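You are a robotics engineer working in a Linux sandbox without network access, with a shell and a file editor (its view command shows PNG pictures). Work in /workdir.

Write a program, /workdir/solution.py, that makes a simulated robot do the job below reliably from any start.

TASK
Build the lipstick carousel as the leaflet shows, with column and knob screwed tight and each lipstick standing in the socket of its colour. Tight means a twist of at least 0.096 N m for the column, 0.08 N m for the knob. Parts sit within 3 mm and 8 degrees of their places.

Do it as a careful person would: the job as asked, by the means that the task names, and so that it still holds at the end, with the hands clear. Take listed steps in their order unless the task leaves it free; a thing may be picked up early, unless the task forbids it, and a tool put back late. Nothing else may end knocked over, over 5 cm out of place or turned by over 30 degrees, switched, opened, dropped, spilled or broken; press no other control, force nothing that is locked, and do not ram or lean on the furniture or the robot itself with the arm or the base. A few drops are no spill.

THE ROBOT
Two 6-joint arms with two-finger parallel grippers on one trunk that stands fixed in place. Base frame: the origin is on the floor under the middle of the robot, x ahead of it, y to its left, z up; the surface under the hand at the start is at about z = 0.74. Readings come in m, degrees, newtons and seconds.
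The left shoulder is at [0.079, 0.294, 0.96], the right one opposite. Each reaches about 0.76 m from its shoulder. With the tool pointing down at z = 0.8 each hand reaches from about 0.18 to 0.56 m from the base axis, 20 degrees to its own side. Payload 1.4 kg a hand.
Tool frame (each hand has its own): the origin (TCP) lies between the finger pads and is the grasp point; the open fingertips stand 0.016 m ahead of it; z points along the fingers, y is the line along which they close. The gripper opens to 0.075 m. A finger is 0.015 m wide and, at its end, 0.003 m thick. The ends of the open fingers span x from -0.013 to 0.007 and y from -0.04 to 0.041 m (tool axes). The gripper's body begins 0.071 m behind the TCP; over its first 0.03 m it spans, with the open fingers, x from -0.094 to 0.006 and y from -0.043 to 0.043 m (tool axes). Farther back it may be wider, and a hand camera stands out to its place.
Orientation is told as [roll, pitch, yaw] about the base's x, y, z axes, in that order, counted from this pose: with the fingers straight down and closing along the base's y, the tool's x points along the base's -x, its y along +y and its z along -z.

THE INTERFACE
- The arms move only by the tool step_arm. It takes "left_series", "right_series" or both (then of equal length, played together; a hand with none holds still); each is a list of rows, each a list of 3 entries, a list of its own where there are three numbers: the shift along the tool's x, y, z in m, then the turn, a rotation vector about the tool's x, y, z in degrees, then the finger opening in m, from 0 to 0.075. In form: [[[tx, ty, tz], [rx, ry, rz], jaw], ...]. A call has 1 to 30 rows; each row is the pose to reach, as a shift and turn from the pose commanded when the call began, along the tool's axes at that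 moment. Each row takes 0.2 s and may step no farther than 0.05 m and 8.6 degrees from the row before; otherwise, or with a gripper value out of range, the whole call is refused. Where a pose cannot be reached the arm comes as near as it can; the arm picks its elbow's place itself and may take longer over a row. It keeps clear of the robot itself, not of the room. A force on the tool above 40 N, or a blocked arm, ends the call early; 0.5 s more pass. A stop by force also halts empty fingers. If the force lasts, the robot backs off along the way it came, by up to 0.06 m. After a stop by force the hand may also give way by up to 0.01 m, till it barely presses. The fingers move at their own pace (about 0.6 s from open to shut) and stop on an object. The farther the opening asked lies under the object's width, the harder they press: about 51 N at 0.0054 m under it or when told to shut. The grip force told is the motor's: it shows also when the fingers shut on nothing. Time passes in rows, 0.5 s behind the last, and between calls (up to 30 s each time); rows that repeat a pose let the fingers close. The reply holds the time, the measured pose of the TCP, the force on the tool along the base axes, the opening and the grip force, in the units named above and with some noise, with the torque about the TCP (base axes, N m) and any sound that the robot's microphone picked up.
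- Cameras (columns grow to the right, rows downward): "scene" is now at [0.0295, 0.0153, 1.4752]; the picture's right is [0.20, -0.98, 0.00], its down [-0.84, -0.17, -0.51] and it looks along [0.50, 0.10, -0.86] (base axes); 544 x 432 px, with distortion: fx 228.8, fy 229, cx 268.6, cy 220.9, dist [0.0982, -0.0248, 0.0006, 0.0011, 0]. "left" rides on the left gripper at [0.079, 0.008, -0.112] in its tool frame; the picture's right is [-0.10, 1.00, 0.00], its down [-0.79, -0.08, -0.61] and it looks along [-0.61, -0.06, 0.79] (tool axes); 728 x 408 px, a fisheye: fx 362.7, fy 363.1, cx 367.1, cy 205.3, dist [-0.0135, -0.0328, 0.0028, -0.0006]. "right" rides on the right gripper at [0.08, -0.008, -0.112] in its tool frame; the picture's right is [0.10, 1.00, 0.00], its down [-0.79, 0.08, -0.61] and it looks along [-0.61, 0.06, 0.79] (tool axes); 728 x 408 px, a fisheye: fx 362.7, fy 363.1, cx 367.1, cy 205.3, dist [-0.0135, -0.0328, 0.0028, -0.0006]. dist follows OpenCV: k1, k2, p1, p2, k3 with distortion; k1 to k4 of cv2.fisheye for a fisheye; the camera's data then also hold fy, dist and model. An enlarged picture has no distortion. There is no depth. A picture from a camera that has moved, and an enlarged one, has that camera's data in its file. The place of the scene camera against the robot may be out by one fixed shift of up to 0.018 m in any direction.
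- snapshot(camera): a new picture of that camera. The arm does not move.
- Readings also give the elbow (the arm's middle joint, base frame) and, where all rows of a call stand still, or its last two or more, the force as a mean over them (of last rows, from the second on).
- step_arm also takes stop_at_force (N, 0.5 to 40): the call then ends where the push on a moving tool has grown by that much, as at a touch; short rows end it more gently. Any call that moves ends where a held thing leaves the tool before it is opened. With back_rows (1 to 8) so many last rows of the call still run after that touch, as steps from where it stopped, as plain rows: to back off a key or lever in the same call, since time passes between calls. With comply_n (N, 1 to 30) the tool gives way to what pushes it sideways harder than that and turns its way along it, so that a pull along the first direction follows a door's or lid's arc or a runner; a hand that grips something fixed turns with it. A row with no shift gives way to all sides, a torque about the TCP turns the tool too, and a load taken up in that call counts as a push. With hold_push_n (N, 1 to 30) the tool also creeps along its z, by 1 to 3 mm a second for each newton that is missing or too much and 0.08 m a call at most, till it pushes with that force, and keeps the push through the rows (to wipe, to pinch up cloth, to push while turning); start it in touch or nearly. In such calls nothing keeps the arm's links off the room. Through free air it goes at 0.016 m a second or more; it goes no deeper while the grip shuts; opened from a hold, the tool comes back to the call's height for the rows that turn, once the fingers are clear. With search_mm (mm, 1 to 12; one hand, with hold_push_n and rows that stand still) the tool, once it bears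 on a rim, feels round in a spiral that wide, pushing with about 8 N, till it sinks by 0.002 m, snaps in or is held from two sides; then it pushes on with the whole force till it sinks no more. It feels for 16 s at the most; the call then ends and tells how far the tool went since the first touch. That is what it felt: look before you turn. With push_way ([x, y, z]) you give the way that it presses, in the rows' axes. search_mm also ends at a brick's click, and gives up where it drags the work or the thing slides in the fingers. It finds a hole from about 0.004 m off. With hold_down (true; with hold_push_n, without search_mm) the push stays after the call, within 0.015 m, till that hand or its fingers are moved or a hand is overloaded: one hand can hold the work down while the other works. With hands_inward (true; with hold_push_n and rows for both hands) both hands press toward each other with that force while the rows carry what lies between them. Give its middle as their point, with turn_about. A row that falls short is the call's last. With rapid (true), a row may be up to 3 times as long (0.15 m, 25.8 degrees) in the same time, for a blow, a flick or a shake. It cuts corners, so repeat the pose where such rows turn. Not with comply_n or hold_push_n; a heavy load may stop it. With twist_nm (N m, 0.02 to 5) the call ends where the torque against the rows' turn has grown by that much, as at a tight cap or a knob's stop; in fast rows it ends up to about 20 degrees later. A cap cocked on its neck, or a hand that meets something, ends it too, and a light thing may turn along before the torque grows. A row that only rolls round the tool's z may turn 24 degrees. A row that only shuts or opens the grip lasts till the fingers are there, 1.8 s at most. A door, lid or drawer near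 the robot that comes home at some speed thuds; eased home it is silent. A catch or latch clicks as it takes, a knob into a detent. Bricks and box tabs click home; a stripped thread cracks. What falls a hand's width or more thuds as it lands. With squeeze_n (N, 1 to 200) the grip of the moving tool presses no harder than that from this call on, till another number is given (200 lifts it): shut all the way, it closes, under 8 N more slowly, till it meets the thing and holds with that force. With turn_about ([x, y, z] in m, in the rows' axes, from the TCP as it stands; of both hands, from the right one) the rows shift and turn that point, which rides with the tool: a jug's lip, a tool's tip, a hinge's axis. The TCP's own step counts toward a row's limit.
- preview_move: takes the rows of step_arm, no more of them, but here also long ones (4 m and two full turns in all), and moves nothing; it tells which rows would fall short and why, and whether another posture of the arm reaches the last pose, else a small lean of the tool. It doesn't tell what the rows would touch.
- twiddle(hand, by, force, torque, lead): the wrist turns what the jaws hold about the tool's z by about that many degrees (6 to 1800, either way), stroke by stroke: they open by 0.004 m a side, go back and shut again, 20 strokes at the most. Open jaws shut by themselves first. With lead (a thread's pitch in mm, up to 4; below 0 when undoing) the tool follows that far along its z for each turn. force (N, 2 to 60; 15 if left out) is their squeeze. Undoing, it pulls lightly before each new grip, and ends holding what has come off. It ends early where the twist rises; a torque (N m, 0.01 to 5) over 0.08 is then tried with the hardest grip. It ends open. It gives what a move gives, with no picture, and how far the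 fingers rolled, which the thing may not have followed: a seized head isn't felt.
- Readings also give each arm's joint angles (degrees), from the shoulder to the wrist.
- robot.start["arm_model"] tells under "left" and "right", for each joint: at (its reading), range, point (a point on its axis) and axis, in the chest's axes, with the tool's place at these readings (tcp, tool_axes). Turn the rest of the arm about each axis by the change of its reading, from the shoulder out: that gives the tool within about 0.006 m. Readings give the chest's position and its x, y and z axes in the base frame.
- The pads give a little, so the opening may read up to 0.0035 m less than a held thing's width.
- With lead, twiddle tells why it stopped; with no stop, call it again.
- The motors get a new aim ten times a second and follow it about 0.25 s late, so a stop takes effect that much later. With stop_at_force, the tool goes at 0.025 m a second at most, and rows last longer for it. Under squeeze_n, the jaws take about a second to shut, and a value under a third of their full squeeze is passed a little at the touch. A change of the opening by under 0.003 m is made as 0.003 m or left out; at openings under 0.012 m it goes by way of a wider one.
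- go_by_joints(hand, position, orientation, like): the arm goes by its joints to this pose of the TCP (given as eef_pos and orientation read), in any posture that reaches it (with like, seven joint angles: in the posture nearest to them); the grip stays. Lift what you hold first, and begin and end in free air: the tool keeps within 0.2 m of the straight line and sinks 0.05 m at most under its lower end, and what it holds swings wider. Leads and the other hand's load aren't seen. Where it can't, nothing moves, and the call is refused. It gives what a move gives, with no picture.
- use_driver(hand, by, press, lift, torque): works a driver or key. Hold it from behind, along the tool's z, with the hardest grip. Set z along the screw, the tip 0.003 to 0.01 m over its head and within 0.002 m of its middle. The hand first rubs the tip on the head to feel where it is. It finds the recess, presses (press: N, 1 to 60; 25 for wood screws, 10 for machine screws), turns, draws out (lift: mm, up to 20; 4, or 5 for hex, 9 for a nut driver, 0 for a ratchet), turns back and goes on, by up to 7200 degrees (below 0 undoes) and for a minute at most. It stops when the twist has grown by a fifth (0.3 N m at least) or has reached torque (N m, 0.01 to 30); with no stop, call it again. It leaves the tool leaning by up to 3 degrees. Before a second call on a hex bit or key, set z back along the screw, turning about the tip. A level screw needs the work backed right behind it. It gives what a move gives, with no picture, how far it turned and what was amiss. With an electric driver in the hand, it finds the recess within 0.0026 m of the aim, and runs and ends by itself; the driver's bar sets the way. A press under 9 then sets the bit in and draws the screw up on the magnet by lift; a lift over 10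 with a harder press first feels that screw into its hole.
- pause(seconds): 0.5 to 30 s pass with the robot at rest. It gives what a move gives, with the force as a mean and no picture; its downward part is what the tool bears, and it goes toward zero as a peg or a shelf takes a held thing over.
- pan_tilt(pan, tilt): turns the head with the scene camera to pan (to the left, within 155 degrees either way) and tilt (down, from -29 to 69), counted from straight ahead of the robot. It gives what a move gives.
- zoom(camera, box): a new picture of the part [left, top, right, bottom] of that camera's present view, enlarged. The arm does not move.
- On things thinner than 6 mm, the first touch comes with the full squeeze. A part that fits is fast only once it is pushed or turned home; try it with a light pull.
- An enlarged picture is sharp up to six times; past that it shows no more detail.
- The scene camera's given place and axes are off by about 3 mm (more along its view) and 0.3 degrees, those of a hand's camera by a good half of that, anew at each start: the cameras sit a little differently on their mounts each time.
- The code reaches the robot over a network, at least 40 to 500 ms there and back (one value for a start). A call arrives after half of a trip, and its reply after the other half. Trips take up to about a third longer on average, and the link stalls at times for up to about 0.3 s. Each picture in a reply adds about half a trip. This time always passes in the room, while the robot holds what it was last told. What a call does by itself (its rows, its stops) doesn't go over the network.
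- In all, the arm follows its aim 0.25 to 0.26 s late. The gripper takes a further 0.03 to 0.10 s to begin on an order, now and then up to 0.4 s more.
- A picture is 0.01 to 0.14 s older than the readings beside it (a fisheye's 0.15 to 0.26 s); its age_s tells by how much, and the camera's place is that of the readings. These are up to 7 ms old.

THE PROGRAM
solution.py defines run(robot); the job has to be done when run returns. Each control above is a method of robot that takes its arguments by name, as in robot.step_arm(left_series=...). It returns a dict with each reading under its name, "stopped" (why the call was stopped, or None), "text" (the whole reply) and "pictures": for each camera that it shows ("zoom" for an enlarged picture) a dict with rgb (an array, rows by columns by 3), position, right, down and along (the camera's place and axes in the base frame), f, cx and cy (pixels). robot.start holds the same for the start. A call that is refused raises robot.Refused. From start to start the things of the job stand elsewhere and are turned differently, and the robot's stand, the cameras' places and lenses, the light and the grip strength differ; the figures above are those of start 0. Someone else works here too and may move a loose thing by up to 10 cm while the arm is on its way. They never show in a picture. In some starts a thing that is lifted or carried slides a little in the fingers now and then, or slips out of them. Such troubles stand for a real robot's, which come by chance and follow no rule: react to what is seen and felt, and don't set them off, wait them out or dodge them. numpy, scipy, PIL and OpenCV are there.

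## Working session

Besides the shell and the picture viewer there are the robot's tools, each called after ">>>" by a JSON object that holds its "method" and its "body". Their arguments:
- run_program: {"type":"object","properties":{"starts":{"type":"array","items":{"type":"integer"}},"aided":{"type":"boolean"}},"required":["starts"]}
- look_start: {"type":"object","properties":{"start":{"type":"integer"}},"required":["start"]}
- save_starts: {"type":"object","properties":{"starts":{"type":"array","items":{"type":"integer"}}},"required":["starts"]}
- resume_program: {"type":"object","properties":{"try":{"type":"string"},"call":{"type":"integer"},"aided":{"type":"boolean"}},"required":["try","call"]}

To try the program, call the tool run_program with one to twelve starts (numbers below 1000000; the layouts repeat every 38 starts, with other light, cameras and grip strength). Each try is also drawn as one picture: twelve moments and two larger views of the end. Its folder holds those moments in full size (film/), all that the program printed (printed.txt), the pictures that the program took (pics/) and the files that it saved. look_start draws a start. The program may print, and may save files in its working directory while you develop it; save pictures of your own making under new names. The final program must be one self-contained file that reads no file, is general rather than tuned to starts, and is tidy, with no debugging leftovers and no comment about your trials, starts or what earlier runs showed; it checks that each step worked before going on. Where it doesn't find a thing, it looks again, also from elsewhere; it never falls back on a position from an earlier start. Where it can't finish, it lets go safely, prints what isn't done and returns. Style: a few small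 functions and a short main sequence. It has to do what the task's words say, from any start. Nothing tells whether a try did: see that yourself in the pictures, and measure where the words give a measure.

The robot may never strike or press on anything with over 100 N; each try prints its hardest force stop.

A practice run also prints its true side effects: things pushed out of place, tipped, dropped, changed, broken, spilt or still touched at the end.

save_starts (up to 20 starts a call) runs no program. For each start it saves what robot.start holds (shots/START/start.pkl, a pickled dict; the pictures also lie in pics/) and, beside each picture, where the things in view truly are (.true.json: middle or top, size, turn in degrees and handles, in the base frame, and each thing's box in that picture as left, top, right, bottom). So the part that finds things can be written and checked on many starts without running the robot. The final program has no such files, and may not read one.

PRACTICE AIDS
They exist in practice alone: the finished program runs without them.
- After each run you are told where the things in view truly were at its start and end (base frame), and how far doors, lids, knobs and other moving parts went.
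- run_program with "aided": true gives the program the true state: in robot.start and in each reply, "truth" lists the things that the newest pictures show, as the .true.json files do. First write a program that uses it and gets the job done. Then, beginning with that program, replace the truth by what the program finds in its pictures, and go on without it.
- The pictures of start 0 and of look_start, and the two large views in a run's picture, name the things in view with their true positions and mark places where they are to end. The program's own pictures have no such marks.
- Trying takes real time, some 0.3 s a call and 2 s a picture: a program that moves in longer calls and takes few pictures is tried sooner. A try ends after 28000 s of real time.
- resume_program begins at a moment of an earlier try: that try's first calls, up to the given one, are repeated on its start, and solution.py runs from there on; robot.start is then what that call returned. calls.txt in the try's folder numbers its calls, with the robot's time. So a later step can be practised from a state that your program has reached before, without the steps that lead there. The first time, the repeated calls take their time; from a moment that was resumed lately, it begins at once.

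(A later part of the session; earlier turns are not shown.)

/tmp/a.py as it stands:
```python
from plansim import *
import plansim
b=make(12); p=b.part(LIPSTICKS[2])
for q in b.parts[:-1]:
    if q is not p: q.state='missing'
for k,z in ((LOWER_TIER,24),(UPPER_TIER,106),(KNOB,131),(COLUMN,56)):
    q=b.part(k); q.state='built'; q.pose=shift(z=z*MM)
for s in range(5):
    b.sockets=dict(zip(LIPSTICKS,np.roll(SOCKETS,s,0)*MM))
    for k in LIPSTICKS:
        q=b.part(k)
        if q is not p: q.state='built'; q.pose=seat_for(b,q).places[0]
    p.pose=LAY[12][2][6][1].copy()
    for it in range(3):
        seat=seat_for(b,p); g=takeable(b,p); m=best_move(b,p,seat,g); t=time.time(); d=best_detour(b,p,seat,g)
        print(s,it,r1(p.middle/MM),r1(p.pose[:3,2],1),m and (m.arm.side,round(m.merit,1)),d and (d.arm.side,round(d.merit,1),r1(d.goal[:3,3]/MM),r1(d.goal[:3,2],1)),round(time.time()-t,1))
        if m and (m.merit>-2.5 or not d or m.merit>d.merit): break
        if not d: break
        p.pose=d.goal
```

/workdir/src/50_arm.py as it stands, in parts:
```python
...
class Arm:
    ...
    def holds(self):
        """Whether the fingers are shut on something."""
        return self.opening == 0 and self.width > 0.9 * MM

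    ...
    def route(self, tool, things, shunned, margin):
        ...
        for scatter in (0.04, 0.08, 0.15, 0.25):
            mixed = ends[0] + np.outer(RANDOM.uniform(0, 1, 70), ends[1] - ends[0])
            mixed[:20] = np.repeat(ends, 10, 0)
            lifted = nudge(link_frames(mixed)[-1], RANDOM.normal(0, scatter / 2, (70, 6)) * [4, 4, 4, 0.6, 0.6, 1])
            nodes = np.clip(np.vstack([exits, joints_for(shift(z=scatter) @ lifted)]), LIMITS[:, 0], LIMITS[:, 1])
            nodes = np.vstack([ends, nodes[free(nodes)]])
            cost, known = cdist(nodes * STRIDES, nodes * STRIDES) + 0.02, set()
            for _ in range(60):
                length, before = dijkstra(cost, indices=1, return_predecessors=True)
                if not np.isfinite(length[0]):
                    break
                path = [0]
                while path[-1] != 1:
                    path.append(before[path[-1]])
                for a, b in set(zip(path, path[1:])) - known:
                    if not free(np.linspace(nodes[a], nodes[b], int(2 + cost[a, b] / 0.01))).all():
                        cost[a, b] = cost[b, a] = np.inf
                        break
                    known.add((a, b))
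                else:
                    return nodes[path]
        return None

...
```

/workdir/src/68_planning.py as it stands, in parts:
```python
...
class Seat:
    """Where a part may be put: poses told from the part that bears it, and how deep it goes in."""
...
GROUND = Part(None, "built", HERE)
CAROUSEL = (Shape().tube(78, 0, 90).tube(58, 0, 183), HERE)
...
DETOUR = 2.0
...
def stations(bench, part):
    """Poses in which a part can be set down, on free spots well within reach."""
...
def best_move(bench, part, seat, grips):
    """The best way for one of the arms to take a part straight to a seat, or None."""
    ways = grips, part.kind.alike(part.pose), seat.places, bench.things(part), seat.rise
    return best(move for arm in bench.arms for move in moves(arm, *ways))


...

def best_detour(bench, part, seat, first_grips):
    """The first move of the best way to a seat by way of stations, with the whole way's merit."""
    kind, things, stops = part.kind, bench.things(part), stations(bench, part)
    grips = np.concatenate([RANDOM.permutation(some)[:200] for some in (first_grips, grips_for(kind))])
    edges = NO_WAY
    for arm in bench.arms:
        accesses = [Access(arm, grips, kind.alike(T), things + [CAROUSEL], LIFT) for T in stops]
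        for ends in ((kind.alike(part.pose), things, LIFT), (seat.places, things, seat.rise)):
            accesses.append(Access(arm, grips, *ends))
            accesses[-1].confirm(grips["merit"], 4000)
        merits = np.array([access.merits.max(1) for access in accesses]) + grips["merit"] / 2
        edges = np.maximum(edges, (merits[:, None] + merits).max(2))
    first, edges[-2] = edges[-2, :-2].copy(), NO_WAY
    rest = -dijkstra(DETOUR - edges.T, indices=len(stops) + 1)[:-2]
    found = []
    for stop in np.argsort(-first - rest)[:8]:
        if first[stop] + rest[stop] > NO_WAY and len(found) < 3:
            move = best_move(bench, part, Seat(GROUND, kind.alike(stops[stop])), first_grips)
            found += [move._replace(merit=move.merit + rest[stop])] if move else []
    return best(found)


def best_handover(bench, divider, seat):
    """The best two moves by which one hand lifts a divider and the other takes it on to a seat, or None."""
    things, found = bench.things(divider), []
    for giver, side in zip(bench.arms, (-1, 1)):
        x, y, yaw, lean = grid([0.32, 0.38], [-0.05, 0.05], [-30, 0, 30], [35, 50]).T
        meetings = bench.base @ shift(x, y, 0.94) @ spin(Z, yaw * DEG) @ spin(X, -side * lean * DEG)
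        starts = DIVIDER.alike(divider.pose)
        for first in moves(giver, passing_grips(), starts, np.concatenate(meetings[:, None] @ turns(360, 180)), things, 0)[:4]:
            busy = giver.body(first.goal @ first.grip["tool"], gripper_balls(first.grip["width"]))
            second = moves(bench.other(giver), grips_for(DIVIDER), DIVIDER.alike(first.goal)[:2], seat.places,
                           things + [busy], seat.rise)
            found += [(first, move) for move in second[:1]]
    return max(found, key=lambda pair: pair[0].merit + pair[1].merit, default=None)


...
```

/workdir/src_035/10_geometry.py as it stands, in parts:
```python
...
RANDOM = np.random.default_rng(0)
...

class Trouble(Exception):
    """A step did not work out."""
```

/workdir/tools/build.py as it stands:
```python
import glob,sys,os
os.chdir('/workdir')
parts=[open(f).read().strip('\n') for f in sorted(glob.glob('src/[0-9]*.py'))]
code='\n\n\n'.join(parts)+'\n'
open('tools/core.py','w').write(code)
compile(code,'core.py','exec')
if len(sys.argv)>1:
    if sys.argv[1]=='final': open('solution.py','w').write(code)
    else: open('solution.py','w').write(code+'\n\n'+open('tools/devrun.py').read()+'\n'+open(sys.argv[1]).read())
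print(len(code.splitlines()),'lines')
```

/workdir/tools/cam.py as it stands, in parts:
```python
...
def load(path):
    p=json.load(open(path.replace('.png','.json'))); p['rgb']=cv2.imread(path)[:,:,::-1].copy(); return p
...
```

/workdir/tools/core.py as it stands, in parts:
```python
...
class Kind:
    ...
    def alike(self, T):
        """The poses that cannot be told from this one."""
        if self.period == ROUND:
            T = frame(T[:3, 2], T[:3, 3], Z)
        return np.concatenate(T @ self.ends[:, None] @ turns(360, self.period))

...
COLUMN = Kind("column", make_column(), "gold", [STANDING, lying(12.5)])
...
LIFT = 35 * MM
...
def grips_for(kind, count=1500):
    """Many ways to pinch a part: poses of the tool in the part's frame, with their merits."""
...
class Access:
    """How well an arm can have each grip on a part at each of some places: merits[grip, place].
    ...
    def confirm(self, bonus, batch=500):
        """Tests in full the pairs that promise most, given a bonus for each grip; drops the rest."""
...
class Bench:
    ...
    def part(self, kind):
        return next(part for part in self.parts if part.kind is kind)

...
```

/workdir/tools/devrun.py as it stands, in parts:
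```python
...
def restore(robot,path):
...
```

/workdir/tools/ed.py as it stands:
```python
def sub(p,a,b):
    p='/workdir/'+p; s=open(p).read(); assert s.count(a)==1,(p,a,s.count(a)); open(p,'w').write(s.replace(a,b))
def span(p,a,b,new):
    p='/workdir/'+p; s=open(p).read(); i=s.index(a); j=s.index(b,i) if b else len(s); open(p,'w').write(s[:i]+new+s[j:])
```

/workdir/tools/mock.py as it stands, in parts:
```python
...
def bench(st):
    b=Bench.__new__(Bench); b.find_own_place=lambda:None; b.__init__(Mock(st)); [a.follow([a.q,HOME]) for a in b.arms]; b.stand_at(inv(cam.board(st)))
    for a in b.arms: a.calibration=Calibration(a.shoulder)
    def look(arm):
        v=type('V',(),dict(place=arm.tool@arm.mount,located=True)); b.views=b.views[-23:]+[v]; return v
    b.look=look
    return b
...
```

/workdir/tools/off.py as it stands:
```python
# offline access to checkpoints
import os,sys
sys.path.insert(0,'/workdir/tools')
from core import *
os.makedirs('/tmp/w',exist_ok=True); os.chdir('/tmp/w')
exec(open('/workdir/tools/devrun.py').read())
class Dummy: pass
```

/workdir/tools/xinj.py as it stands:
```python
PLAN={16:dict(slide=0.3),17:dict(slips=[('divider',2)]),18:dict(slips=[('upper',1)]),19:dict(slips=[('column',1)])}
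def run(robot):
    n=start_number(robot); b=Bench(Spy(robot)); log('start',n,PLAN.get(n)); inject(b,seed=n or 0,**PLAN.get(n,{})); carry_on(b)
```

```bash
cd /workdir; export PYTHONPATH=$PYTHONPATH:/workdir/tools OMP_NUM_THREADS=1; cat > /tmp/e.py <<'E'
from ed import *
span('src/68_planning.py','def best_detour(','def best_handover(','''def best_detour(bench, part, seat, first_grips):
    """The first move of the best way to a seat by way of stations, with the whole way's merit, or None.

    Only the stations on the way that promises most are tested in full, till that way holds.
    """
    kind, things, stops = part.kind, bench.things(part), stations(bench, part)
    grips = np.concatenate([RANDOM.permutation(some)[:200] for some in (first_grips, grips_for(kind))])
    ends = [(kind.alike(part.pose), things, LIFT), (seat.places, things, seat.rise)]
    ends += [(kind.alike(T), things + [CAROUSEL], LIFT) for T in stops]
    accesses = [[Access(arm, grips, *end) for arm in bench.arms] for end in ends]
    tested, way = set(), [0, 1]
    while way and set(way) - tested:
        for end in set(way) - tested:
            tested.add(end)
            for access in accesses[end]:
                access.confirm(grips["merit"], 4000)
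        merits = np.array([np.hstack([access.merits.max(1) + grips["merit"] / 2 for access in pair])
                           - 0.4 * (end not in tested) for end, pair in enumerate(accesses)])
        cost = DETOUR - (merits[:, None] + merits).max(2)
        cost[0, 1] = cost[1, 0] = np.inf
        way = shortest_way(cost)
    move = way and best_move(bench, part, Seat(GROUND, ends[way[1]][0]), first_grips)
    return move and move._replace(merit=move.merit - cost[way[1:-1], way[2:]].sum())


''')
span('src/50_arm.py','''                length, before = dijkstra''','''                for a, b in set(zip(path''','''                path = shortest_way(cost)
                if not path:
                    break
''')
sub('src/10_geometry.py','''class Trouble(''','''def shortest_way(cost):
    """The nodes of the cheapest way from node 0 to node 1, or None."""
    length, before = dijkstra(cost, indices=1, return_predecessors=True)
    if np.isinf(length[0]):
        return None
    way = [0]
    while way[-1] != 1:
        way.append(before[way[-1]])
    return way


class Trouble(''')
E
python /tmp/e.py; python tools/build.py; python /tmp/a.py
```

```text
2344 lines
0 0 [-142,-206,-2] [-1,0.1,-0] None ('right', np.float64(-3.2), '[15,-309,10]', '[-0,-1,0]') 5.3
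0 1 [15,-345,10] [-0,-1,0] ('right', np.float64(-0.7)) ('right', np.float64(-2.9), '[-30,-294,10]', '[-0,-1,0]') 5.0
1 0 [-142,-206,-2] [-1,0.1,-0] None ('left', np.float64(-3.6), '[-119,402,-2]', '[-0.9,0.5,0]') 4.8
1 1 [-150,420,-2] [-0.9,0.5,0] ('left', np.float64(-1.2)) ('left', np.float64(-2.9), '[-42,314,10]', '[-0.5,0.9,0]') 3.9
2 0 [-142,-206,-2] [-1,0.1,-0] None ('right', np.float64(-3.8), '[-27,-316,10]', '[-0.5,0.9,0]') 4.2
2 1 [-45,-285,10] [-0.5,0.9,0] ('right', np.float64(-1.5)) ('right', np.float64(-3.3), '[-78,-224,10]', '[0.5,-0.9,0]') 3.7
3 0 [-142,-206,-2] [-1,0.1,-0] None ('right', np.float64(-2.8), '[-30,-294,10]', '[-0,-1,0]') 3.7
3 1 [-30,-330,10] [-0,-1,0] ('right', np.float64(-0.7)) ('right', np.float64(-2.8), '[-30,-309,10]', '[-0,-1,0]') 4.1
4 0 [-142,-206,-2] [-1,0.1,-0] None ('right', np.float64(-2.7), '[-0,-309,10]', '[-0,-1,0]') 4.7
4 1 [-0,-345,10] [-0,-1,0] ('right', np.float64(-0.7)) ('right', np.float64(-2.9), '[-0,-309,10]', '[-0,-1,0]') 5.2
```

```bash
cd /workdir; export PYTHONPATH=$PYTHONPATH:/workdir/tools OMP_NUM_THREADS=1; python - <<'E'
from off import *
P='/workdir/view/layouts.pkl'; L=pickle.load(open(P,'rb'))
b=restore(Dummy(),'/workdir/runs/036_start11/cp_456.pkl'); p=b.part(COLUMN)
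L[11][2][11]=('column',p.pose,True); pickle.dump(L,open(P,'wb')); print(p.middle)
E
python tools/build.py tools/xinj.py; cp tools/core.py /tmp/core_a.py
A=$(python -c "
import random; random.seed(1)
print(' '.join([str(k) for k in range(17)]+[f'{random.randrange(17)}:{random.randrange(17)}' for _ in range(70)]))")
nohup nice python tools/plansim.py $A > /tmp/p1.txt 2>&1 &
sleep 5
```

```text
[0.1  0.08 0.01]
2344 lines
```

>>> {"method": "run_program", "body": {"starts": [16,17,18,19], "aided": true}}

```text
start 16: the program ran to its end; ended at 1912 s after 826 calls; force stops 0; side effects: none; picture: runs/038_start16/film.png
truly, at the start (base frame, m): bearing ring middle [0.42, 0.291, 0.756], turned -169.0 degrees; lower tier middle [0.517, 0.482, 0.767], turned 81.0 degrees; divider middle [0.528, 0.318, 0.782], turned 0.0 degrees; divider middle [0.528, 0.288, 0.782], turned 0.0 degrees; divider middle [0.528, 0.258, 0.782], turned 0.0 degrees; divider middle [0.528, 0.228, 0.782], turned 0.0 degrees; upper tier middle [0.516, -0.138, 0.764], turned -94.0 degrees; lipstick middle [0.45, -0.245, 0.788], turned 127.0 degrees; lipstick middle [0.493, 0.351, 0.788], turned -180.0 degrees; lipstick middle [0.608, -0.143, 0.776], turned -125.0 degrees; lipstick middle [0.575, 0.156, 0.788], turned 90.0 degrees; lipstick middle [0.546, -0.02, 0.788], turned -90.0 degrees; column middle [0.418, 0.032, 0.795], turned -90.0 degrees; knob middle [0.337, -0.03, 0.754], turned -111.0 degrees; carousel foot middle [0.48, 0.14, 0.785], turned -90.0 degrees; carousel board middle [0.48, 0.14, 0.752], turned -90.0 degrees
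truly, at the end (base frame, m): lower tier middle [0.481, 0.141, 0.791], turned 98.0 degrees; divider middle [0.488, 0.091, 0.814], turned -79.0 degrees; divider middle [0.527, 0.148, 0.811], turned 8.0 degrees; divider middle [0.436, 0.132, 0.811], turned 8.0 degrees; divider middle [0.474, 0.186, 0.811], turned -82.0 degrees; upper tier middle [0.481, 0.14, 0.87], turned -78.0 degrees; lipstick middle [0.44, 0.131, 0.899], turned 126.0 degrees; lipstick middle [0.477, 0.098, 0.899], turned -116.0 degrees; lipstick middle [0.52, 0.124, 0.899], turned -160.0 degrees; lipstick middle [0.508, 0.172, 0.899], turned 178.0 degrees; lipstick middle [0.46, 0.176, 0.899], turned -126.0 degrees; column middle [0.481, 0.141, 0.851], turned -170.0 degrees; knob middle [0.481, 0.141, 0.897], turned -139.0 degrees; carousel foot middle [0.481, 0.141, 0.785], turned -91.0 degrees; carousel board middle [0.48, 0.14, 0.752], turned -90.0 degrees
done ['divider [7.0,-50.0,62.0] t72', 'divider [-45.0,-9.0,59.0] t6'] foot [1.0,1.0]

start 17: the program ran to its end; ended at 1456 s after 613 calls; force stops 0; side effects: none; picture: runs/038_start17/film.png
truly, at the start (base frame, m): bearing ring middle [0.344, 0.209, 0.756], turned -33.0 degrees; lower tier middle [0.399, 0.381, 0.767], turned -60.0 degrees; divider middle [0.428, 0.218, 0.782], turned 0.0 degrees; divider middle [0.428, 0.188, 0.782], turned 0.0 degrees; divider middle [0.428, 0.158, 0.782], turned 0.0 degrees; divider middle [0.428, 0.128, 0.782], turned 0.0 degrees; upper tier middle [0.259, -0.249, 0.761], turned -43.0 degrees; lipstick middle [0.515, 0.093, 0.761], turned 87.0 degrees; lipstick middle [0.238, 0.114, 0.75], turned -89.0 degrees; lipstick middle [0.446, -0.172, 0.788], turned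 -90.0 degrees; lipstick middle [0.334, -0.056, 0.788], turned 93.0 degrees; lipstick middle [0.515, -0.029, 0.763], turned 3.0 degrees; column middle [0.513, 0.035, 0.752], turned -162.0 degrees; knob middle [0.236, -0.09, 0.754], turned 76.0 degrees; carousel foot middle [0.38, 0.04, 0.785], turned -90.0 degrees; carousel board middle [0.38, 0.04, 0.752], turned -90.0 degrees
truly, at the end (base frame, m): lower tier middle [0.381, -0.008, 0.795], turned 92.0 degrees; divider middle [0.412, -0.158, 0.762], turned -32.0 degrees; divider middle [0.486, -0.104, 0.752], turned -80.0 degrees; divider middle [0.409, -0.142, 0.76], turned -39.0 degrees; divider middle [0.362, -0.143, 0.76], turned -71.0 degrees; upper tier middle [0.38, -0.002, 0.874], turned 2.0 degrees; lipstick middle [0.515, 0.093, 0.76], turned 86.0 degrees; lipstick middle [0.238, 0.114, 0.75], turned -89.0 degrees; lipstick middle [0.441, -0.204, 0.767], turned 26.0 degrees; lipstick middle [0.319, -0.092, 0.762], turned 147.0 degrees; lipstick middle [0.515, -0.028, 0.762], turned -11.0 degrees; column middle [0.381, -0.004, 0.855], turned 66.0 degrees; knob middle [0.381, 0.001, 0.91], turned 122.0 degrees; carousel board middle [0.38, 0.04, 0.752], turned -90.0 degrees; carousel foot middle [0.382, -0.009, 0.789], turned -118.0 degrees
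trouble 7 the knob is out of reach

start 18: the program ran to its end; ended at 2507 s after 968 calls; force stops 0; side effects: none; picture: runs/038_start18/film.png
truly, at the start (base frame, m): bearing ring middle [0.27, -0.054, 0.752], turned 11.0 degrees; lower tier middle [0.363, 0.294, 0.767], turned -143.0 degrees; divider middle [0.428, 0.168, 0.782], turned 0.0 degrees; divider middle [0.428, 0.138, 0.782], turned 0.0 degrees; divider middle [0.428, 0.108, 0.782], turned 0.0 degrees; divider middle [0.428, 0.078, 0.782], turned 0.0 degrees; upper tier middle [0.3, -0.331, 0.764], turned 94.0 degrees; lipstick middle [0.37, 0.113, 0.788], turned -175.0 degrees; lipstick middle [0.228, 0.118, 0.75], turned 88.0 degrees; lipstick middle [0.502, -0.274, 0.776], turned 71.0 degrees; lipstick middle [0.244, -0.123, 0.75], turned 90.0 degrees; lipstick middle [0.478, 0.095, 0.788], turned 156.0 degrees; column middle [0.416, -0.133, 0.764], turned 176.0 degrees; knob middle [0.208, -0.197, 0.754], turned -93.0 degrees; carousel foot middle [0.38, -0.01, 0.785], turned -90.0 degrees; carousel board middle [0.38, -0.01, 0.752], turned -90.0 degrees
truly, at the end (base frame, m): lower tier middle [0.382, -0.01, 0.791], turned 171.0 degrees; divider middle [0.375, -0.055, 0.811], turned -99.0 degrees; divider middle [0.427, -0.017, 0.811], turned -9.0 degrees; divider middle [0.337, -0.006, 0.811], turned -9.0 degrees; upper tier middle [0.382, -0.011, 0.87], turned -111.0 degrees; lipstick middle [0.343, 0.004, 0.899], turned 116.0 degrees; lipstick middle [0.356, -0.043, 0.899], turned -79.0 degrees; lipstick middle [0.405, -0.046, 0.899], turned 28.0 degrees; lipstick middle [0.422, 0.0, 0.899], turned 131.0 degrees; lipstick middle [0.384, 0.031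, 0.899], turned -180.0 degrees; column middle [0.382, -0.011, 0.851], turned -172.0 degrees; knob middle [0.382, -0.011, 0.897], turned -35.0 degrees; carousel foot middle [0.382, -0.011, 0.785], turned -89.0 degrees; carousel board middle [0.38, -0.01, 0.752], turned -90.0 degrees
done ['divider [-45.0,5.0,59.0] t6'] foot [2.0,-1.0]

start 19: the program ran to its end; ended at 1810 s after 786 calls; force stops 0; side effects: none; picture: runs/038_start19/film.png
truly, at the start (base frame, m): bearing ring middle [0.307, 0.232, 0.756], turned -91.0 degrees; lower tier middle [0.341, 0.397, 0.767], turned 51.0 degrees; divider middle [0.428, 0.268, 0.782], turned 0.0 degrees; divider middle [0.428, 0.238, 0.782], turned 0.0 degrees; divider middle [0.428, 0.208, 0.782], turned 0.0 degrees; divider middle [0.428, 0.178, 0.782], turned 0.0 degrees; upper tier middle [0.397, -0.26, 0.764], turned 84.0 degrees; lipstick middle [0.517, -0.095, 0.75], turned 91.0 degrees; lipstick middle [0.418, -0.05, 0.788], turned 2.0 degrees; lipstick middle [0.412, -0.153, 0.788], turned -113.0 degrees; lipstick middle [0.385, -0.043, 0.788], turned 4.0 degrees; lipstick middle [0.237, -0.086, 0.75], turned -90.0 degrees; column middle [0.327, -0.046, 0.764], turned 165.0 degrees; knob middle [0.225, -0.021, 0.754], turned 104.0 degrees; carousel foot middle [0.38, 0.09, 0.785], turned -90.0 degrees; carousel board middle [0.38, 0.09, 0.752], turned -90.0 degrees
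truly, at the end (base frame, m): lower tier middle [0.381, 0.089, 0.791], turned -151.0 degrees; divider middle [0.403, 0.05, 0.811], turned -60.0 degrees; divider middle [0.422, 0.109, 0.811], turned 29.0 degrees; divider middle [0.356, 0.128, 0.811], turned -61.0 degrees; divider middle [0.341, 0.067, 0.811], turned 29.0 degrees; upper tier middle [0.38, 0.09, 0.87], turned 162.0 degrees; lipstick middle [0.393, 0.13, 0.899], turned 92.0 degrees; lipstick middle [0.346, 0.115, 0.899], turned 1.0 degrees; lipstick middle [0.347, 0.066, 0.899], turned -172.0 degrees; lipstick middle [0.393, 0.051, 0.899], turned 12.0 degrees; lipstick middle [0.422, 0.09, 0.899], turned 173.0 degrees; column middle [0.38, 0.089, 0.851], turned -135.0 degrees; knob middle [0.38, 0.089, 0.897], turned 171.0 degrees; carousel foot middle [0.38, 0.089, 0.785], turned -91.0 degrees; carousel board middle [0.38, 0.09, 0.752], turned -90.0 degrees
done ['divider [42.0,20.0,59.0] t6', 'divider [-24.0,39.0,59.0] t6'] foot [0.0,-1.0]
```

```bash
cd /workdir; export PYTHONPATH=$PYTHONPATH:/workdir/tools OMP_NUM_THREADS=1; python tools/sum.py 038 | cut -c1-200 | head -150
```

```text
== 038_start16 ## DONE 825 1905.0 | 17 takes 0 short 2', 'divider [-45.0,-9.0,59.0] t6'] foot [1.0,1.0]
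 # 0 build_in bearing ring call 15
   aside purple lipstick
 # 1 build_in lower tier call 95
 INJECT slide [-5.2,7,0,0,-0,3.1]
   TRUTH call 107 lower tier at [0,6,96] t9 off 5
 # 2 build_in divider call 125
 INJECT slide [0,-9.8,0,-0,0,3.7]
 !! put call 198: there is no clear way for the left arm
   TRUTH call 203 divider at [41,148,58] t10 off 8
   grip 205 [-0,2,-0.8,-8.8,-0.2,-6.5] 0.80/129 rl ([-3.2,-0.3,-1.2],2,10)
   TRUTH call 210 divider at [52,147,60] t8 off 4
   grip 210 [-0.1,-1.1,-0.1,1.9,0.1,0.5] 0.80/70 l ([-2.5,0.1,-0.9],1,8)
   TRUTH call 230 lower tier at [0,0,39] t0 off 7
   TRUTH call 230 divider at [-44,-8,59] t0 off 7
   TRUTH call 230 divider at [-8,45,59] t0 off 7
 INJECT slide [-0.1,-10.8,-0,-0,-0,6.9]
   grip 272 [1.2,0,-0.2,0.1,0.9,-0.7] 0.66/120 rl ([1.4,-4.2,5.6],1.4,11)
   dabs [1.6,1.8,2.1,2.2,2.2,1.7,4.2,5.5] [-0.3,-0,0]
   enter False [0.6,-1.2,-0.5,4,1.4,4.8] [-3,1,8]
   grip 300 [1.1,0.3,-0.3,-0.1,0.9,-0.1] 0.57/75 l ([0.6,-3,-1.4],0.9,43)
   part 315 [-0,0.9,-1.1,-0.1,-0.3,0.3] 0.80 l ([-1.3,8.6,-3.7],0.9,70)
 # 3 check divider call 315
   part 325 [-2.4,-0.3,0.4,0.3,-1.4,-0] 0.36 lll ([-1.2,8.3,-4.1],2.4,70)
 # 6 build_in upper tier call 413
 INJECT slide [-3.3,6.6,-0,-0,0,4.1]
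   TRUTH call 426 upper tier at [1,-2,167] t7 off 4
 # 7 build_in knob call 442
 INJECT slide [6.4,3.7,1.3,-0.5,-0.3,3.5]
   TRUTH call 474 knob at [5,3,188] t7 off 5
   grip 474 [-0.2,-1.4,-0.1,0.4,-0.3,2] 0.87/69 R ([-4.2,-0.9,-1.4],1.1,7)
   dabs [1.5,1.9,2,1.9,1.8,2,2.1,1.8,1.6,2.1] [0,0,0]
   enter False [0.7,-0.7,-0.2,0.2,-1.9,-0] [-2,-4,3]
   grip 501 [-0.4,-0.4,-0,0.1,-0.2,-0] 0.87/68 R ([-5.5,0.7,-1.8],0.5,5)
   dabs [2,1.7,2.1,2.1,2.1,2.2,2.4,2.1,1.9,2.2] [0,0,0]
   enter False [0.9,-0.8,-0.3,2,0.1,-0.1] [-2,-3,3]
   grip 532 [0.1,-0.1,-0,0.1,0,0.1] 0.87/75 lR ([-4,-1,-0.9],0.3,4)
   dabs [2.3,2.4,2.3,2.3,2.4,2.1,2.1,2.3,2.4,3.7] [1.8,1.1,2.3]
   TRUTH call 562 divider at [9,-49,62] t71 off 6
 # 8 screw knob call 564
   TRUTH call 656 divider at [8,-49,62] t72 off 5
 # 10 build_in red lipstick call 662
   dabs [1.9,1.8,2.1,5.2] [0.2,0.4,0]
== 038_start17  !! build_in call 612: the knob is out o | 12 takes 0 short trouble 7 the knob is out of reach
 # 2 build_in divider call 117
 INJECT slip call 159 at [-4,52,68]
 !! put call 161: injected slip
   TRUTH call 167 divider at [-27,29,46] t73 off 49
 found call 184 [('divide','l','[-27,28,46]',107,0)]
   hand over divider
 # 4 build_in column call 304
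   TRUTH call 318 column at [-1,5,136] t1 off 5
 # 7 build_in knob call 431
   TRUTH call 464 knob at [1,1,179] t2 off 5
   dabs [2,2.8,2.6,2.2,2.8,2.5,2.3,2.7,2,2.6] [0,0,0]
   enter False [-0.4,-0.8,0.9,0.5,-2,-0.5] [-2,2,5]
   TRUTH call 495 bearing ring at [-3,3,47] t1 off 27
   TRUTH call 495 lower tier at [-2,2,66] t1 off 28
   TRUTH call 495 divider at [38,20,87] t6 off 29
   TRUTH call 495 divider at [-22,43,86] t5 off 28
   TRUTH call 495 divider at [16,-40,86] t7 off 27
   TRUTH call 495 divider at [-42,-22,85] t6 off 27
   TRUTH call 495 upper tier at [-4,0,144] t1 off 26
   TRUTH call 495 column at [-4,1,125] t1 off 26
 !! follow_carousel call 495: the carousel is not where it should be
   TRUTH call 499 bearing ring at [37,-97,66] t61 off 113
   TRUTH call 499 lower tier at [38,-113,75] t61 off 124
   TRUTH call 499 upper tier at [40,-182,115] t57 off 186
   TRUTH call 499 lipstick at [-33,-149,10] t90 off 60
   TRUTH call 499 column at [39,-165,105] t61 off 169
   TRUTH call 499 knob at [41,-213,132] t61 off 17
   grip 502 [0.6,0.5,0.3,-0.8,1,-0] 0.16/95 rL ([-0.4,-0.3,-17.9],21.2,61)
   stopped 504 row 6 (left hand): the held thing left the tool
 !! put call 504: the left arm was stopped in row 6 (left hand): the held thing left the tool; the commanded pose is now the measured one
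   TRUTH call 511 bearing ring at [29,-114,73] t81 off 129
   TRUTH call 511 lower tier at [23,-132,78] t81 off 139
   TRUTH call 511 upper tier at [-1,-215,90] t81 off 216
   TRUTH call 511 lipstick at [61,-244,15] t99 off 39
   TRUTH call 511 lipstick at [-61,-133,10] t90 off 48
   TRUTH call 511 column at [7,-188,86] t81 off 188
   TRUTH call 511 knob at [-8,-241,95] t81 off 112
   TRUTH call 522 bearing ring at [30,-109,72] t77 off 124
   TRUTH call 522 lower tier at [26,-127,78] t77 off 135
   TRUTH call 522 upper tier at [4,-209,96] t77 off 210
   TRUTH call 522 column at [11,-182,91] t77 off 182
   TRUTH call 522 knob at [-3,-235,103] t77 off 120
 found call 612 [('knob','l','[-3,-38,55]',37,0)]
   no way for knob
 !! build_in call 612: the knob is out of reach
   no way for knob
 !! build_in call 612: the knob is out of reach
   no way for knob
 !! build_in call 612: the knob is out of reach
   no way for knob
 !! build_in call 612: the knob is out of reach
== 038_start18 ## DONE 967 2500.6 | 18 takes 0 short ne ['divider [-45.0,5.0,59.0] t6'] foot [2.0,-1.0]
 # 6 build_in upper tier call 356
 INJECT slip call 365 at [14,-42,165]
 !! put call 367: injected slip
   TRUTH call 373 divider at [-5,-44,59] t0 off 5
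   TRUTH call 373 upper tier at [70,-91,38] t28 off 158
 found call 464 [('upper ','m','[15,-42,177]',0,0)]
 !! build_in call 464: the upper tier is not to be found
 !! search call 554: there is no outlook on that place
 found call 605 [('upper ','l','[69,-92,38]',29,0)]
== 038_start19 ## DONE 784 1799.2 | 20 takes 0 short ', 'divider [-24.0,39.0,59.0] t6'] foot [0.0,-1.0]
 # 0 build_in bearing ring call 15
   pinch 45.5
 # 4 build_in column call 248
 INJECT slip call 257 at [-30,-57,129]
 !! put call 259: injected slip
   TRUTH call 265 column at [-133,-98,3] t104 off 171
 found call 275 [('column','l','[-133,-99,4]',105,0)]
 # 6 build_in upper tier call 389
   dabs [0.8,1,1.8,1.8,0.9,1.3,0.8,0.9,2.2] [0,0,0]
   enter False [0.5,-0.4,-0.1,-1.6,-1.2,33.8] [-1,-0,0]
 # 10 build_in red lipstick call 570
   TRUTH call 643 divider at [42,19,59] t6 off 4
 !! call 732 gone: brown lipstick ([51.4,-42.6,-0],90,90)
   TRUTH call 732 lipstick at [-36,-288,10] t90 off 67
 !! see_part call 732: the brown lipstick is not where it should be
 found call 744 [('brown ','l','[-36,-288,10]',90,1)]
```

View /workdir/runs/038_start17/film.png

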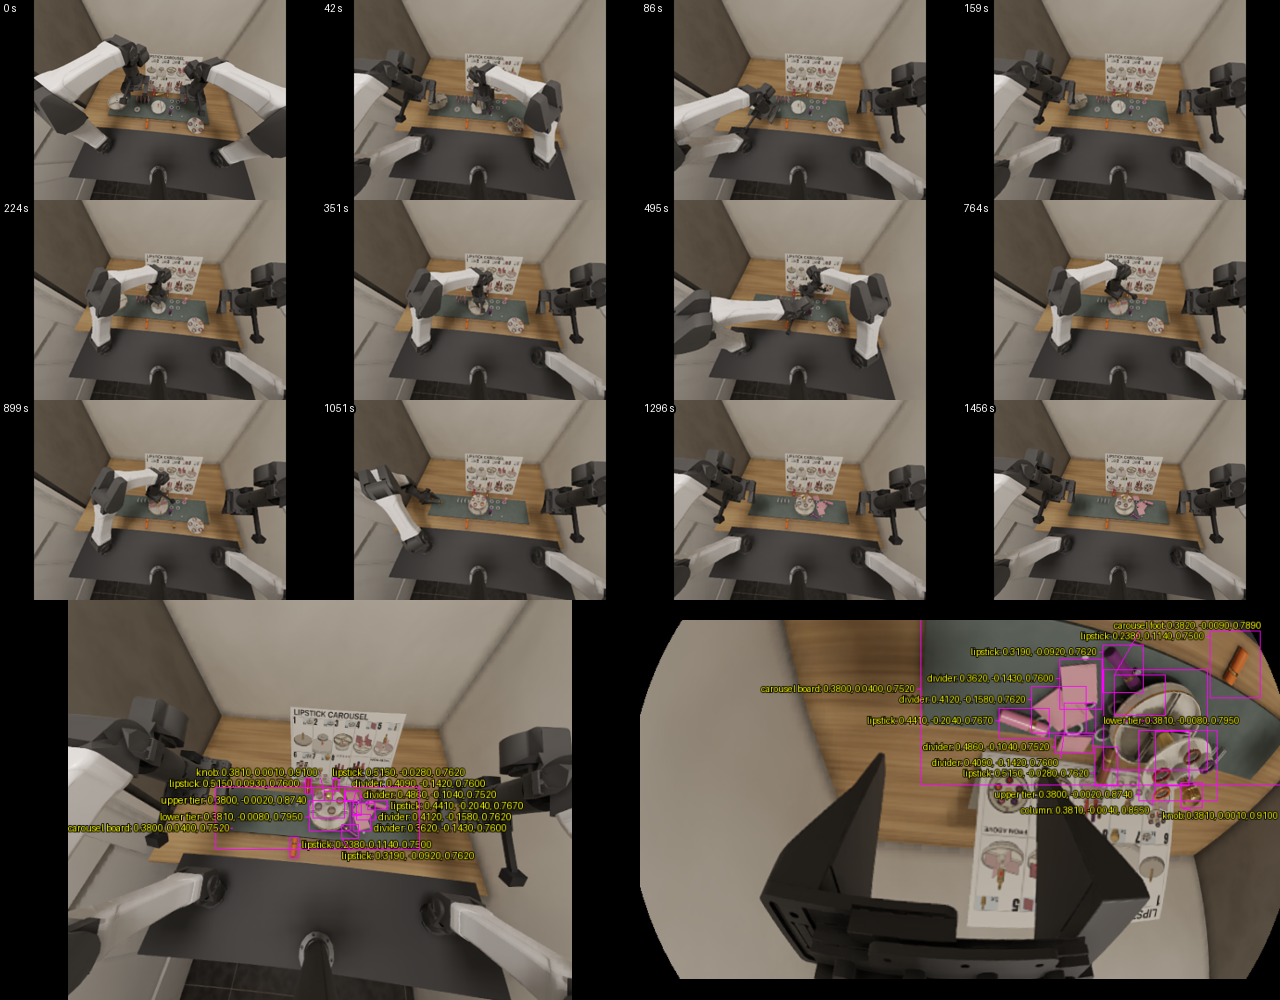

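```bash
cd /workdir; grep -A12 "^## 7" runs/038_start17/log.txt | cut -c1-200 | head -14; echo; sed -n '/call 24[0-9] merit\|call 25[0-9] merit\|call 26[0-9] merit/,/^## 4/p' runs/038_start16/log.txt | cut -c1-200 | head -50;  grep -A22 "^## 7" runs/038_start16/log.txt | cut -c1-200; for f in runs/03[3-8]*/log.txt; do echo $f $(grep -A14 "^## 7" $f | sed '/^## 8/,$d' | grep "dabs\|grip" | cut -c1-110 | sed 's/  */ /g; s/\.0\b//g; s/grip [0-9]* \[[^]]*\]//'); done
```

```text
## 7 build_in knob call 431 t 976
 take knob left call 431 merit -4.7 w 27 at [9.0,0.0,9.0] tilts 49 41 from [-144.0,-130.0,16.0] to [15.0,302.0,14.0] 90
   part 435 [-0.0,-0.0,-0.0,-1.1,0.4,-0.0] 0.75 l ([-1.1, 0.1, 0.5], 180.0, 180)
   grip 444 [1.6,0.0,0.1,0.0,0.3,-1.0] 0.87/77 l ([0.0, -1.2, -1.8], 89.0, 91)
   let go [-0.1,-0.3,-0.0,0.3,0.6,-0.2] [-0.0,-1.0,1.0]
   part 451 [0.0,-0.0,-0.2,-0.8,-0.2,-0.0] 0.71 l ([0.2, -1.2, -0.0], 90.0, 90)
 take knob left call 451 merit -0.6 w 27 at [-8.0,0.0,19.0] tilts 36 54 from [14.0,301.0,14.0] to [-0.0,1.0,140.0] 0
   part 455 [-0.0,-0.0,0.0,-0.1,1.0,-0.0] 0.78 l ([0.1, -0.1, -0.0], 90.0, 90)
   TRUTH call 464 knob at [1.0,1.0,179.0] t2 off 5
   grip 466 [-0.6,-4.5,-0.1,4.0,0.4,-4.7] 0.80/76 rl ([-0.4, -0.3, -0.7], 4.1, 2)
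   dabs [2.0,2.8,2.6,2.2,2.8,2.5,2.3,2.7,2.0,2.6] [0.0,0.0,0.0]
   enter False [-0.4,-0.8,0.9,0.5,-2.0,-0.5] [-2.0,2.0,5.0]
   TRUTH call 495 bearing ring at [-3.0,3.0,47.0] t1 off 27

 take divider left call 258 merit -0.0 w 3 at [1.0,0.0,41.0] tilts 12 12 from [48.0,178.0,0.0] to [8.0,-45.0,29.0] 0
   part 262 [0.0,-0.0,0.1,0.4,-0.3,0.0] 0.87 l ([-0.0, -0.3, 0.4], 0.0, 0)
 INJECT slide [-0.1,-10.8,-0.0,-0.0,-0.0,6.9]
   TRUTH call 270 divider at [5.0,-43.0,84.0] t11 off 8
   grip 272 [1.2,0.0,-0.2,0.1,0.9,-0.7] 0.66/120 rl ([1.4, -4.2, 5.6], 1.4, 11)
   dabs [1.6,1.8,2.1,2.2,2.2,1.7,4.2,5.5] [-0.3,-0.0,0.0]
   enter False [0.6,-1.2,-0.5,4.0,1.4,4.8] [-3.0,1.0,8.0]
   carousel True [-1.2,-0.3,2.0] 0.64/303 [-0.4,1.1] l foot[0.0,0.0,33.0]y-90t0
   grip 300 [1.1,0.3,-0.3,-0.1,0.9,-0.1] 0.57/75 l ([0.6, -3.0, -1.4], 0.9, 43)
   dabs [5.1] [-0.1,-0.0,0.0]
   let go [-0.4,0.1,-0.3,0.4,-1.1,3.2] [-3.0,1.0,5.0]
   TRUTH call 315 divider at [8.0,-52.0,63.0] t70 off 10
   part 315 [-0.0,0.9,-1.1,-0.1,-0.3,0.3] 0.80 l ([-1.3, 8.6, -3.7], 0.9, 70)
## 3 check divider call 315 t 696
   part 325 [0.7,-0.4,0.2,0.3,1.4,-0.1] 0.86 lll ([0.5, 0.4, -0.1], 0.8, 0)
   part 325 [-5.8,-0.9,0.0,-0.1,-0.5,-0.3] 0.90 lll ([-0.5, -0.6, -0.4], 5.9, 6)
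   part 325 [-5.3,-1.0,-0.3,2.2,0.1,-0.2] 0.90 lll ([0.7, -0.0, -0.3], 5.4, 6)
   part 325 [-2.4,-0.3,0.4,0.3,-1.4,-0.0] 0.36 lll ([-1.2, 8.3, -4.1], 2.4, 70)
## 4 build_in column call 325 t 718
## 7 build_in knob call 442 t 1010
 take knob right call 442 merit -4.8 w 20 at [8.0,0.0,-4.0] tilts 51 39 from [-143.0,-170.0,16.0] to [-157.0,-228.0,2.0] 90
   part 446 [0.0,0.0,0.0,-0.5,0.2,-0.0] 0.76 r ([-0.2, 0.4, 0.6], 179.8, 180)
   grip 455 [-0.6,-0.3,0.1,0.5,-0.9,0.1] 0.79/71 r ([-0.9, 0.5, -0.3], 90.3, 91)
   let go [-0.1,-0.1,0.1,0.5,0.3,1.5] [0.0,1.0,1.0]
   part 462 [-0.0,-0.0,-1.1,-0.6,-0.9,-0.0] 0.73 r ([0.2, -0.1, 0.0], 90.0, 90)
 take knob right call 462 merit -0.7 w 27 at [-11.0,0.0,21.0] tilts 34 58 from [-157.0,-229.0,2.0] to [-0.0,2.0,140.0] 0
   part 466 [-0.0,-0.0,0.5,0.1,0.0,-0.0] 0.62 r ([0.4, 0.0, -0.0], 90.0, 90)
 INJECT slide [6.4,3.7,1.3,-0.5,-0.3,3.5]
   TRUTH call 474 knob at [5.0,3.0,188.0] t7 off 5
   carousel True [-0.5,0.2,-2.1] 0.57/258 [-0.0,-0.0] l foot[0.0,0.0,33.0]y-90t0
   grip 474 [-0.2,-1.4,-0.1,0.4,-0.3,2.0] 0.87/69 R ([-4.2, -0.9, -1.4], 1.1, 7)
   dabs [1.5,1.9,2.0,1.9,1.8,2.0,2.1,1.8,1.6,2.1] [0.0,0.0,0.0]
   enter False [0.7,-0.7,-0.2,0.2,-1.9,-0.0] [-2.0,-4.0,3.0]
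   carousel True [0.1,-1.4,1.2] 0.64/301 [-1.4,1.2] l foot[0.0,0.0,33.0]y-90t0
   grip 501 [-0.4,-0.4,-0.0,0.1,-0.2,-0.0] 0.87/68 R ([-5.5, 0.7, -1.8], 0.5, 5)
   dabs [2.0,1.7,2.1,2.1,2.1,2.2,2.4,2.1,1.9,2.2] [0.0,0.0,0.0]
   enter False [0.9,-0.8,-0.3,2.0,0.1,-0.1] [-2.0,-3.0,3.0]
   grip 532 [0.1,-0.1,-0.0,0.1,0.0,0.1] 0.87/75 lR ([-4.0, -1.0, -0.9], 0.3, 4)
   dabs [2.3,2.4,2.3,2.3,2.4,2.1,2.1,2.3,2.4,3.7] [1.8,1.1,2.3]
   let go [0.3,-0.3,0.0,-0.2,0.6,1.1] [-2.0,-4.0,-1.0]
   TRUTH call 562 divider at [9.0,-49.0,62.0] t71 off 6
   carousel True [1.3,0.5,0.8] 0.61/506 [0.2,1.3] l foot[1.0,2.0,33.0]y-90t0
runs/033_start6/log.txt 0.66/516 lr ([0.1, -0.3, -0.9], 0.3, 0) dabs [6.7] [0.3,0.1,0]
runs/033_start7/log.txt 0.78/556 lr ([0, -0.3, 0.2], 0.4, 0) dabs [7.5] [-0.3,-0,0]
runs/034_start7/log.txt
runs/035_start4/log.txt
runs/035_start5/log.txt 0.79/490 lr ([0.3, 0.2, -0.3], 0.3, 0) dabs [1.4,6.2] [-0.6,-0.1,0]
runs/035_start8/log.txt
runs/036_start10/log.txt 0.79/66 l ([-0.1, -0.9, -9], 88, 90) 0.79/84 rl ([-1, -0.3, -1], 1.6, 2) dabs [0.7,2.7] [0.5,-0.4,0.7]
runs/036_start11/log.txt 0.85/79 rl ([-0.3, 0.1, 0.4], 1, 1) dabs [1.3,2.7] [1.1,-0.6,1.3]
runs/036_start8/log.txt 0.83/63 rl ([-0.1, 0.3, -0.8], 1.5, 0) dabs [1.6,2.9] [0.7,0.3,1.6]
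runs/036_start9/log.txt 0.72/82 r ([0.8, -0.2, 0.3], 91.7, 94) 0.74/70 lR ([0.3, 0.9, -0.6], 0.7, 1) dabs [1.2,1.2,1.3,1.2,2.7] [-1.5,-0.4,1.2]
runs/037_start12/log.txt 0.92/74 rl ([-0.2, 0.8, -0.4], 0.3, 1) dabs [0.7,2.3] [-0.5,0.3,0.7]
runs/037_start13/log.txt 0.69/48 l ([-0.4, -0.2, 0], 90.7, 92) 0.71/62 r ([-1.2, 0.2, -0.3], 1.5, 1) dabs [0.7,2.8] [-0.1,0.1,0.7]
runs/037_start14/log.txt 0.84/64 rl ([0.4, -0.2, -0.7], 1, 0) dabs [1.2,2.8] [-0.2,0.4,1.2]
runs/037_start15/log.txt 0.88/88 lr ([-1.7, -0.1, 0.6], 1.2, 2) dabs [0.8,1.1,0,0.6,0.1,0.2,-0.3,-1.3,-0,-1.1] [0,0,0]
runs/038_start16/log.txt 0.79/71 r ([-0.9, 0.5, -0.3], 90.3, 91) 0.87/69 R ([-4.2, -0.9, -1.4], 1.1, 7) dabs [1.5,1.9,2,1.9,1.8,2,2.1,1.8,1.6,2.1] [0,0,0]
runs/038_start17/log.txt 0.87/77 l ([0, -1.2, -1.8], 89, 91) 0.80/76 rl ([-0.4, -0.3, -0.7], 4.1, 2) dabs [2,2.8,2.6,2.2,2.8,2.5,2.3,2.7,2,2.6] [0,0,0]
runs/038_start18/log.txt 0.75/53 lR ([-0.1, 0.7, -1.6], 0.3, 2) dabs [2.1,3.5] [-1.6,1.2,2.1]
runs/038_start19/log.txt 0.73/85 l ([-1.2, 0.3, -0.2], 88.2, 91) 0.78/59 rL ([0.8, 0.3, -1.6], 0.7, 1) dabs [1.7,3.2] [-0.9,-0.1,1.7]
```

```bash
cd /workdir; export PYTHONPATH=$PYTHONPATH:/workdir/tools OMP_NUM_THREADS=1; cut -c1-170 /tmp/p1.txt | grep -v " OK .*takes 1[4-9]" | head -30; wc -l /tmp/p1.txt; grep -h -A5 "^## 3 check" runs/03[3-8]*/log.txt | grep "  part" | awk '{print $4}' | sort | tr '\n' ' '; echo; grep -h -A6 "^## 11 check" runs/03[3-8]*/log.txt | grep "  part" | awk '{print $4}' | sort | tr '\n' ' '; echo; for f in runs/03[3-8]*/log.txt; do sed -n '/^## 2/,/^## 3/p' $f | grep "  grip" | awk '{printf "%s:%s ", $5,$4}'; echo; done; sed -n 1,60p tools/dev.py | grep -n "def " 
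```

```text
11 FAIL the divider is out of reach cpu 24 colL-3.9 <aside <aside NOWAY(divider [48,148,30]) NOWAY(divider [48,178,30]) NOASIDE(divider [48,148,30]) NOASIDE(divider [48,1
8:7 FAIL the pink lipstick is out of reach cpu 69 NOWAY(pink lipstick [-123,-277,25]) purR-3.1 NOWAY(pink lipstick [-123,-277,25]) NOWAY(pink lipstick [-123,-277,25]) !!b
16:7 FAIL the red lipstick is out of reach cpu 92 <aside knoL-4.2 NOWAY(red lipstick [-30,-385,37]) NOWAY(red lipstick [-30,-385,37]) NOWAY(red lipstick [-30,-385,37]) NO
7:11 FAIL the divider is out of reach cpu 18 knoL-2.6 <aside NOWAY(divider [49,148,30]) NOWAY(divider [48,178,30]) NOASIDE(divider [49,148,30]) NOASIDE(divider [48,178,30
11:11 FAIL the divider is out of reach cpu 24 colL-4.0 <aside <aside NOWAY(divider [48,148,30]) NOWAY(divider [48,178,30]) NOASIDE(divider [48,148,30]) NOASIDE(divider [4
12:11 FAIL the divider is out of reach cpu 17 broL-4.7 <aside NOWAY(divider [48,148,30]) NOWAY(divider [48,178,30]) NOASIDE(divider [48,148,30]) NOASIDE(divider [48,178,3
16:7 FAIL the red lipstick is out of reach cpu 90 <aside knoL-4.4 NOWAY(red lipstick [-30,-385,37]) NOWAY(red lipstick [-30,-385,37]) NOWAY(red lipstick [-30,-385,37]) NO
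16:11 FAIL the divider is out of reach cpu 27 <aside NOWAY(divider [48,148,30]) NOWAY(divider [48,178,30]) NOASIDE(divider [48,148,30]) NOASIDE(divider [48,178,30]) <asid
15:11 FAIL the divider is out of reach cpu 5 NOWAY(divider [48,148,30]) NOWAY(divider [48,178,30]) NOASIDE(divider [48,148,30]) NOASIDE(divider [48,178,30]) !!build_in:th
13:11 FAIL the divider is out of reach cpu 18 broL-5.6 <aside NOWAY(divider [47,148,31]) NOWAY(divider [47,178,31]) NOASIDE(divider [47,148,31]) NOASIDE(divider [47,178,3
5:2 FAIL there is no clear way for the left arm cpu 74 colL-3.3 pinR-3.3 purL-2.9 !!put:there is no clear way for the left arm !!put:there is no clear way for the left ar
87 /tmp/p1.txt
0.36 0.52 0.64 0.69 0.69 0.75 0.78 0.78 0.78 0.80 0.80 0.81 0.81 0.82 0.82 0.83 0.83 0.83 0.84 0.84 0.84 0.85 0.85 0.85 0.85 0.85 0.86 0.86 0.87 0.87 0.88 0.88 0.89 0.89 0.90 0.90 0.90 0.90 0.90 0.90 0.90 0.91 0.91 0.91 0.91 0.92 0.94 0.94 
0.67 0.68 0.68 0.69 0.72 0.72 0.73 0.73 0.73 0.76 0.77 0.77 0.78 0.78 0.78 0.78 0.79 0.80 0.80 0.83 0.83 0.83 0.84 0.84 0.84 0.84 0.84 0.84 0.85 0.86 0.86 0.86 0.86 0.87 0.87 0.87 0.88 0.89 0.89 0.90 0.90 0.90 0.91 0.92 0.94 
rl:0.86/831 
lr:0.75/958 

rl:0.78/814 
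rl:0.81/752 

rl:0.82/117 rl:0.82/141 rl:0.77/116 rl:0.88/124 
rl:0.91/104 l:0.87/53 rl:0.85/130 l:0.84/67 rl:0.80/127 rl:0.89/119 l:0.76/74 rl:0.90/116 
rl:0.78/113 rl:0.84/119 rl:0.77/115 rl:0.83/121 
rl:0.84/133 rl:0.77/111 rl:0.83/154 rl:0.66/110 
rl:0.81/123 rl:0.80/116 rl:0.81/126 rl:0.77/115 
rl:0.85/148 rl:0.80/153 rl:0.82/103 rl:0.83/111 
rl:0.81/116 rl:0.91/122 rl:0.86/116 rl:0.76/84 
rl:0.77/111 rl:0.83/132 rl:0.86/154 rl:0.91/102 
rl:0.74/117 rl:0.85/124 rl:0.80/129 l:0.80/70 rl:0.75/138 rl:0.66/120 l:0.57/75 
rl:0.77/108 l:0.98/102 lr:0.86/149 rl:0.89/121 rl:0.84/143 
rl:0.93/125 rl:0.82/121 rl:0.75/126 rl:0.81/113 
rl:0.83/138 rl:0.92/158 rl:0.72/116 rl:0.88/127 
8:def readpose(r,h):
10:def draw(view,things,sc=1,im=None,hiders=(),col=(0,255,0),gamma=0.7):
18:def sheet(ims,cols,out='/workdir/view/a.png'):
22:def section(view,c,half,z0,z1,k=10,axis=Z,step=5):
32:def calibrate(make,p0,groups,prior,rounds=4,reach=4,sig=2.0,hiders=lambda g:()):
```

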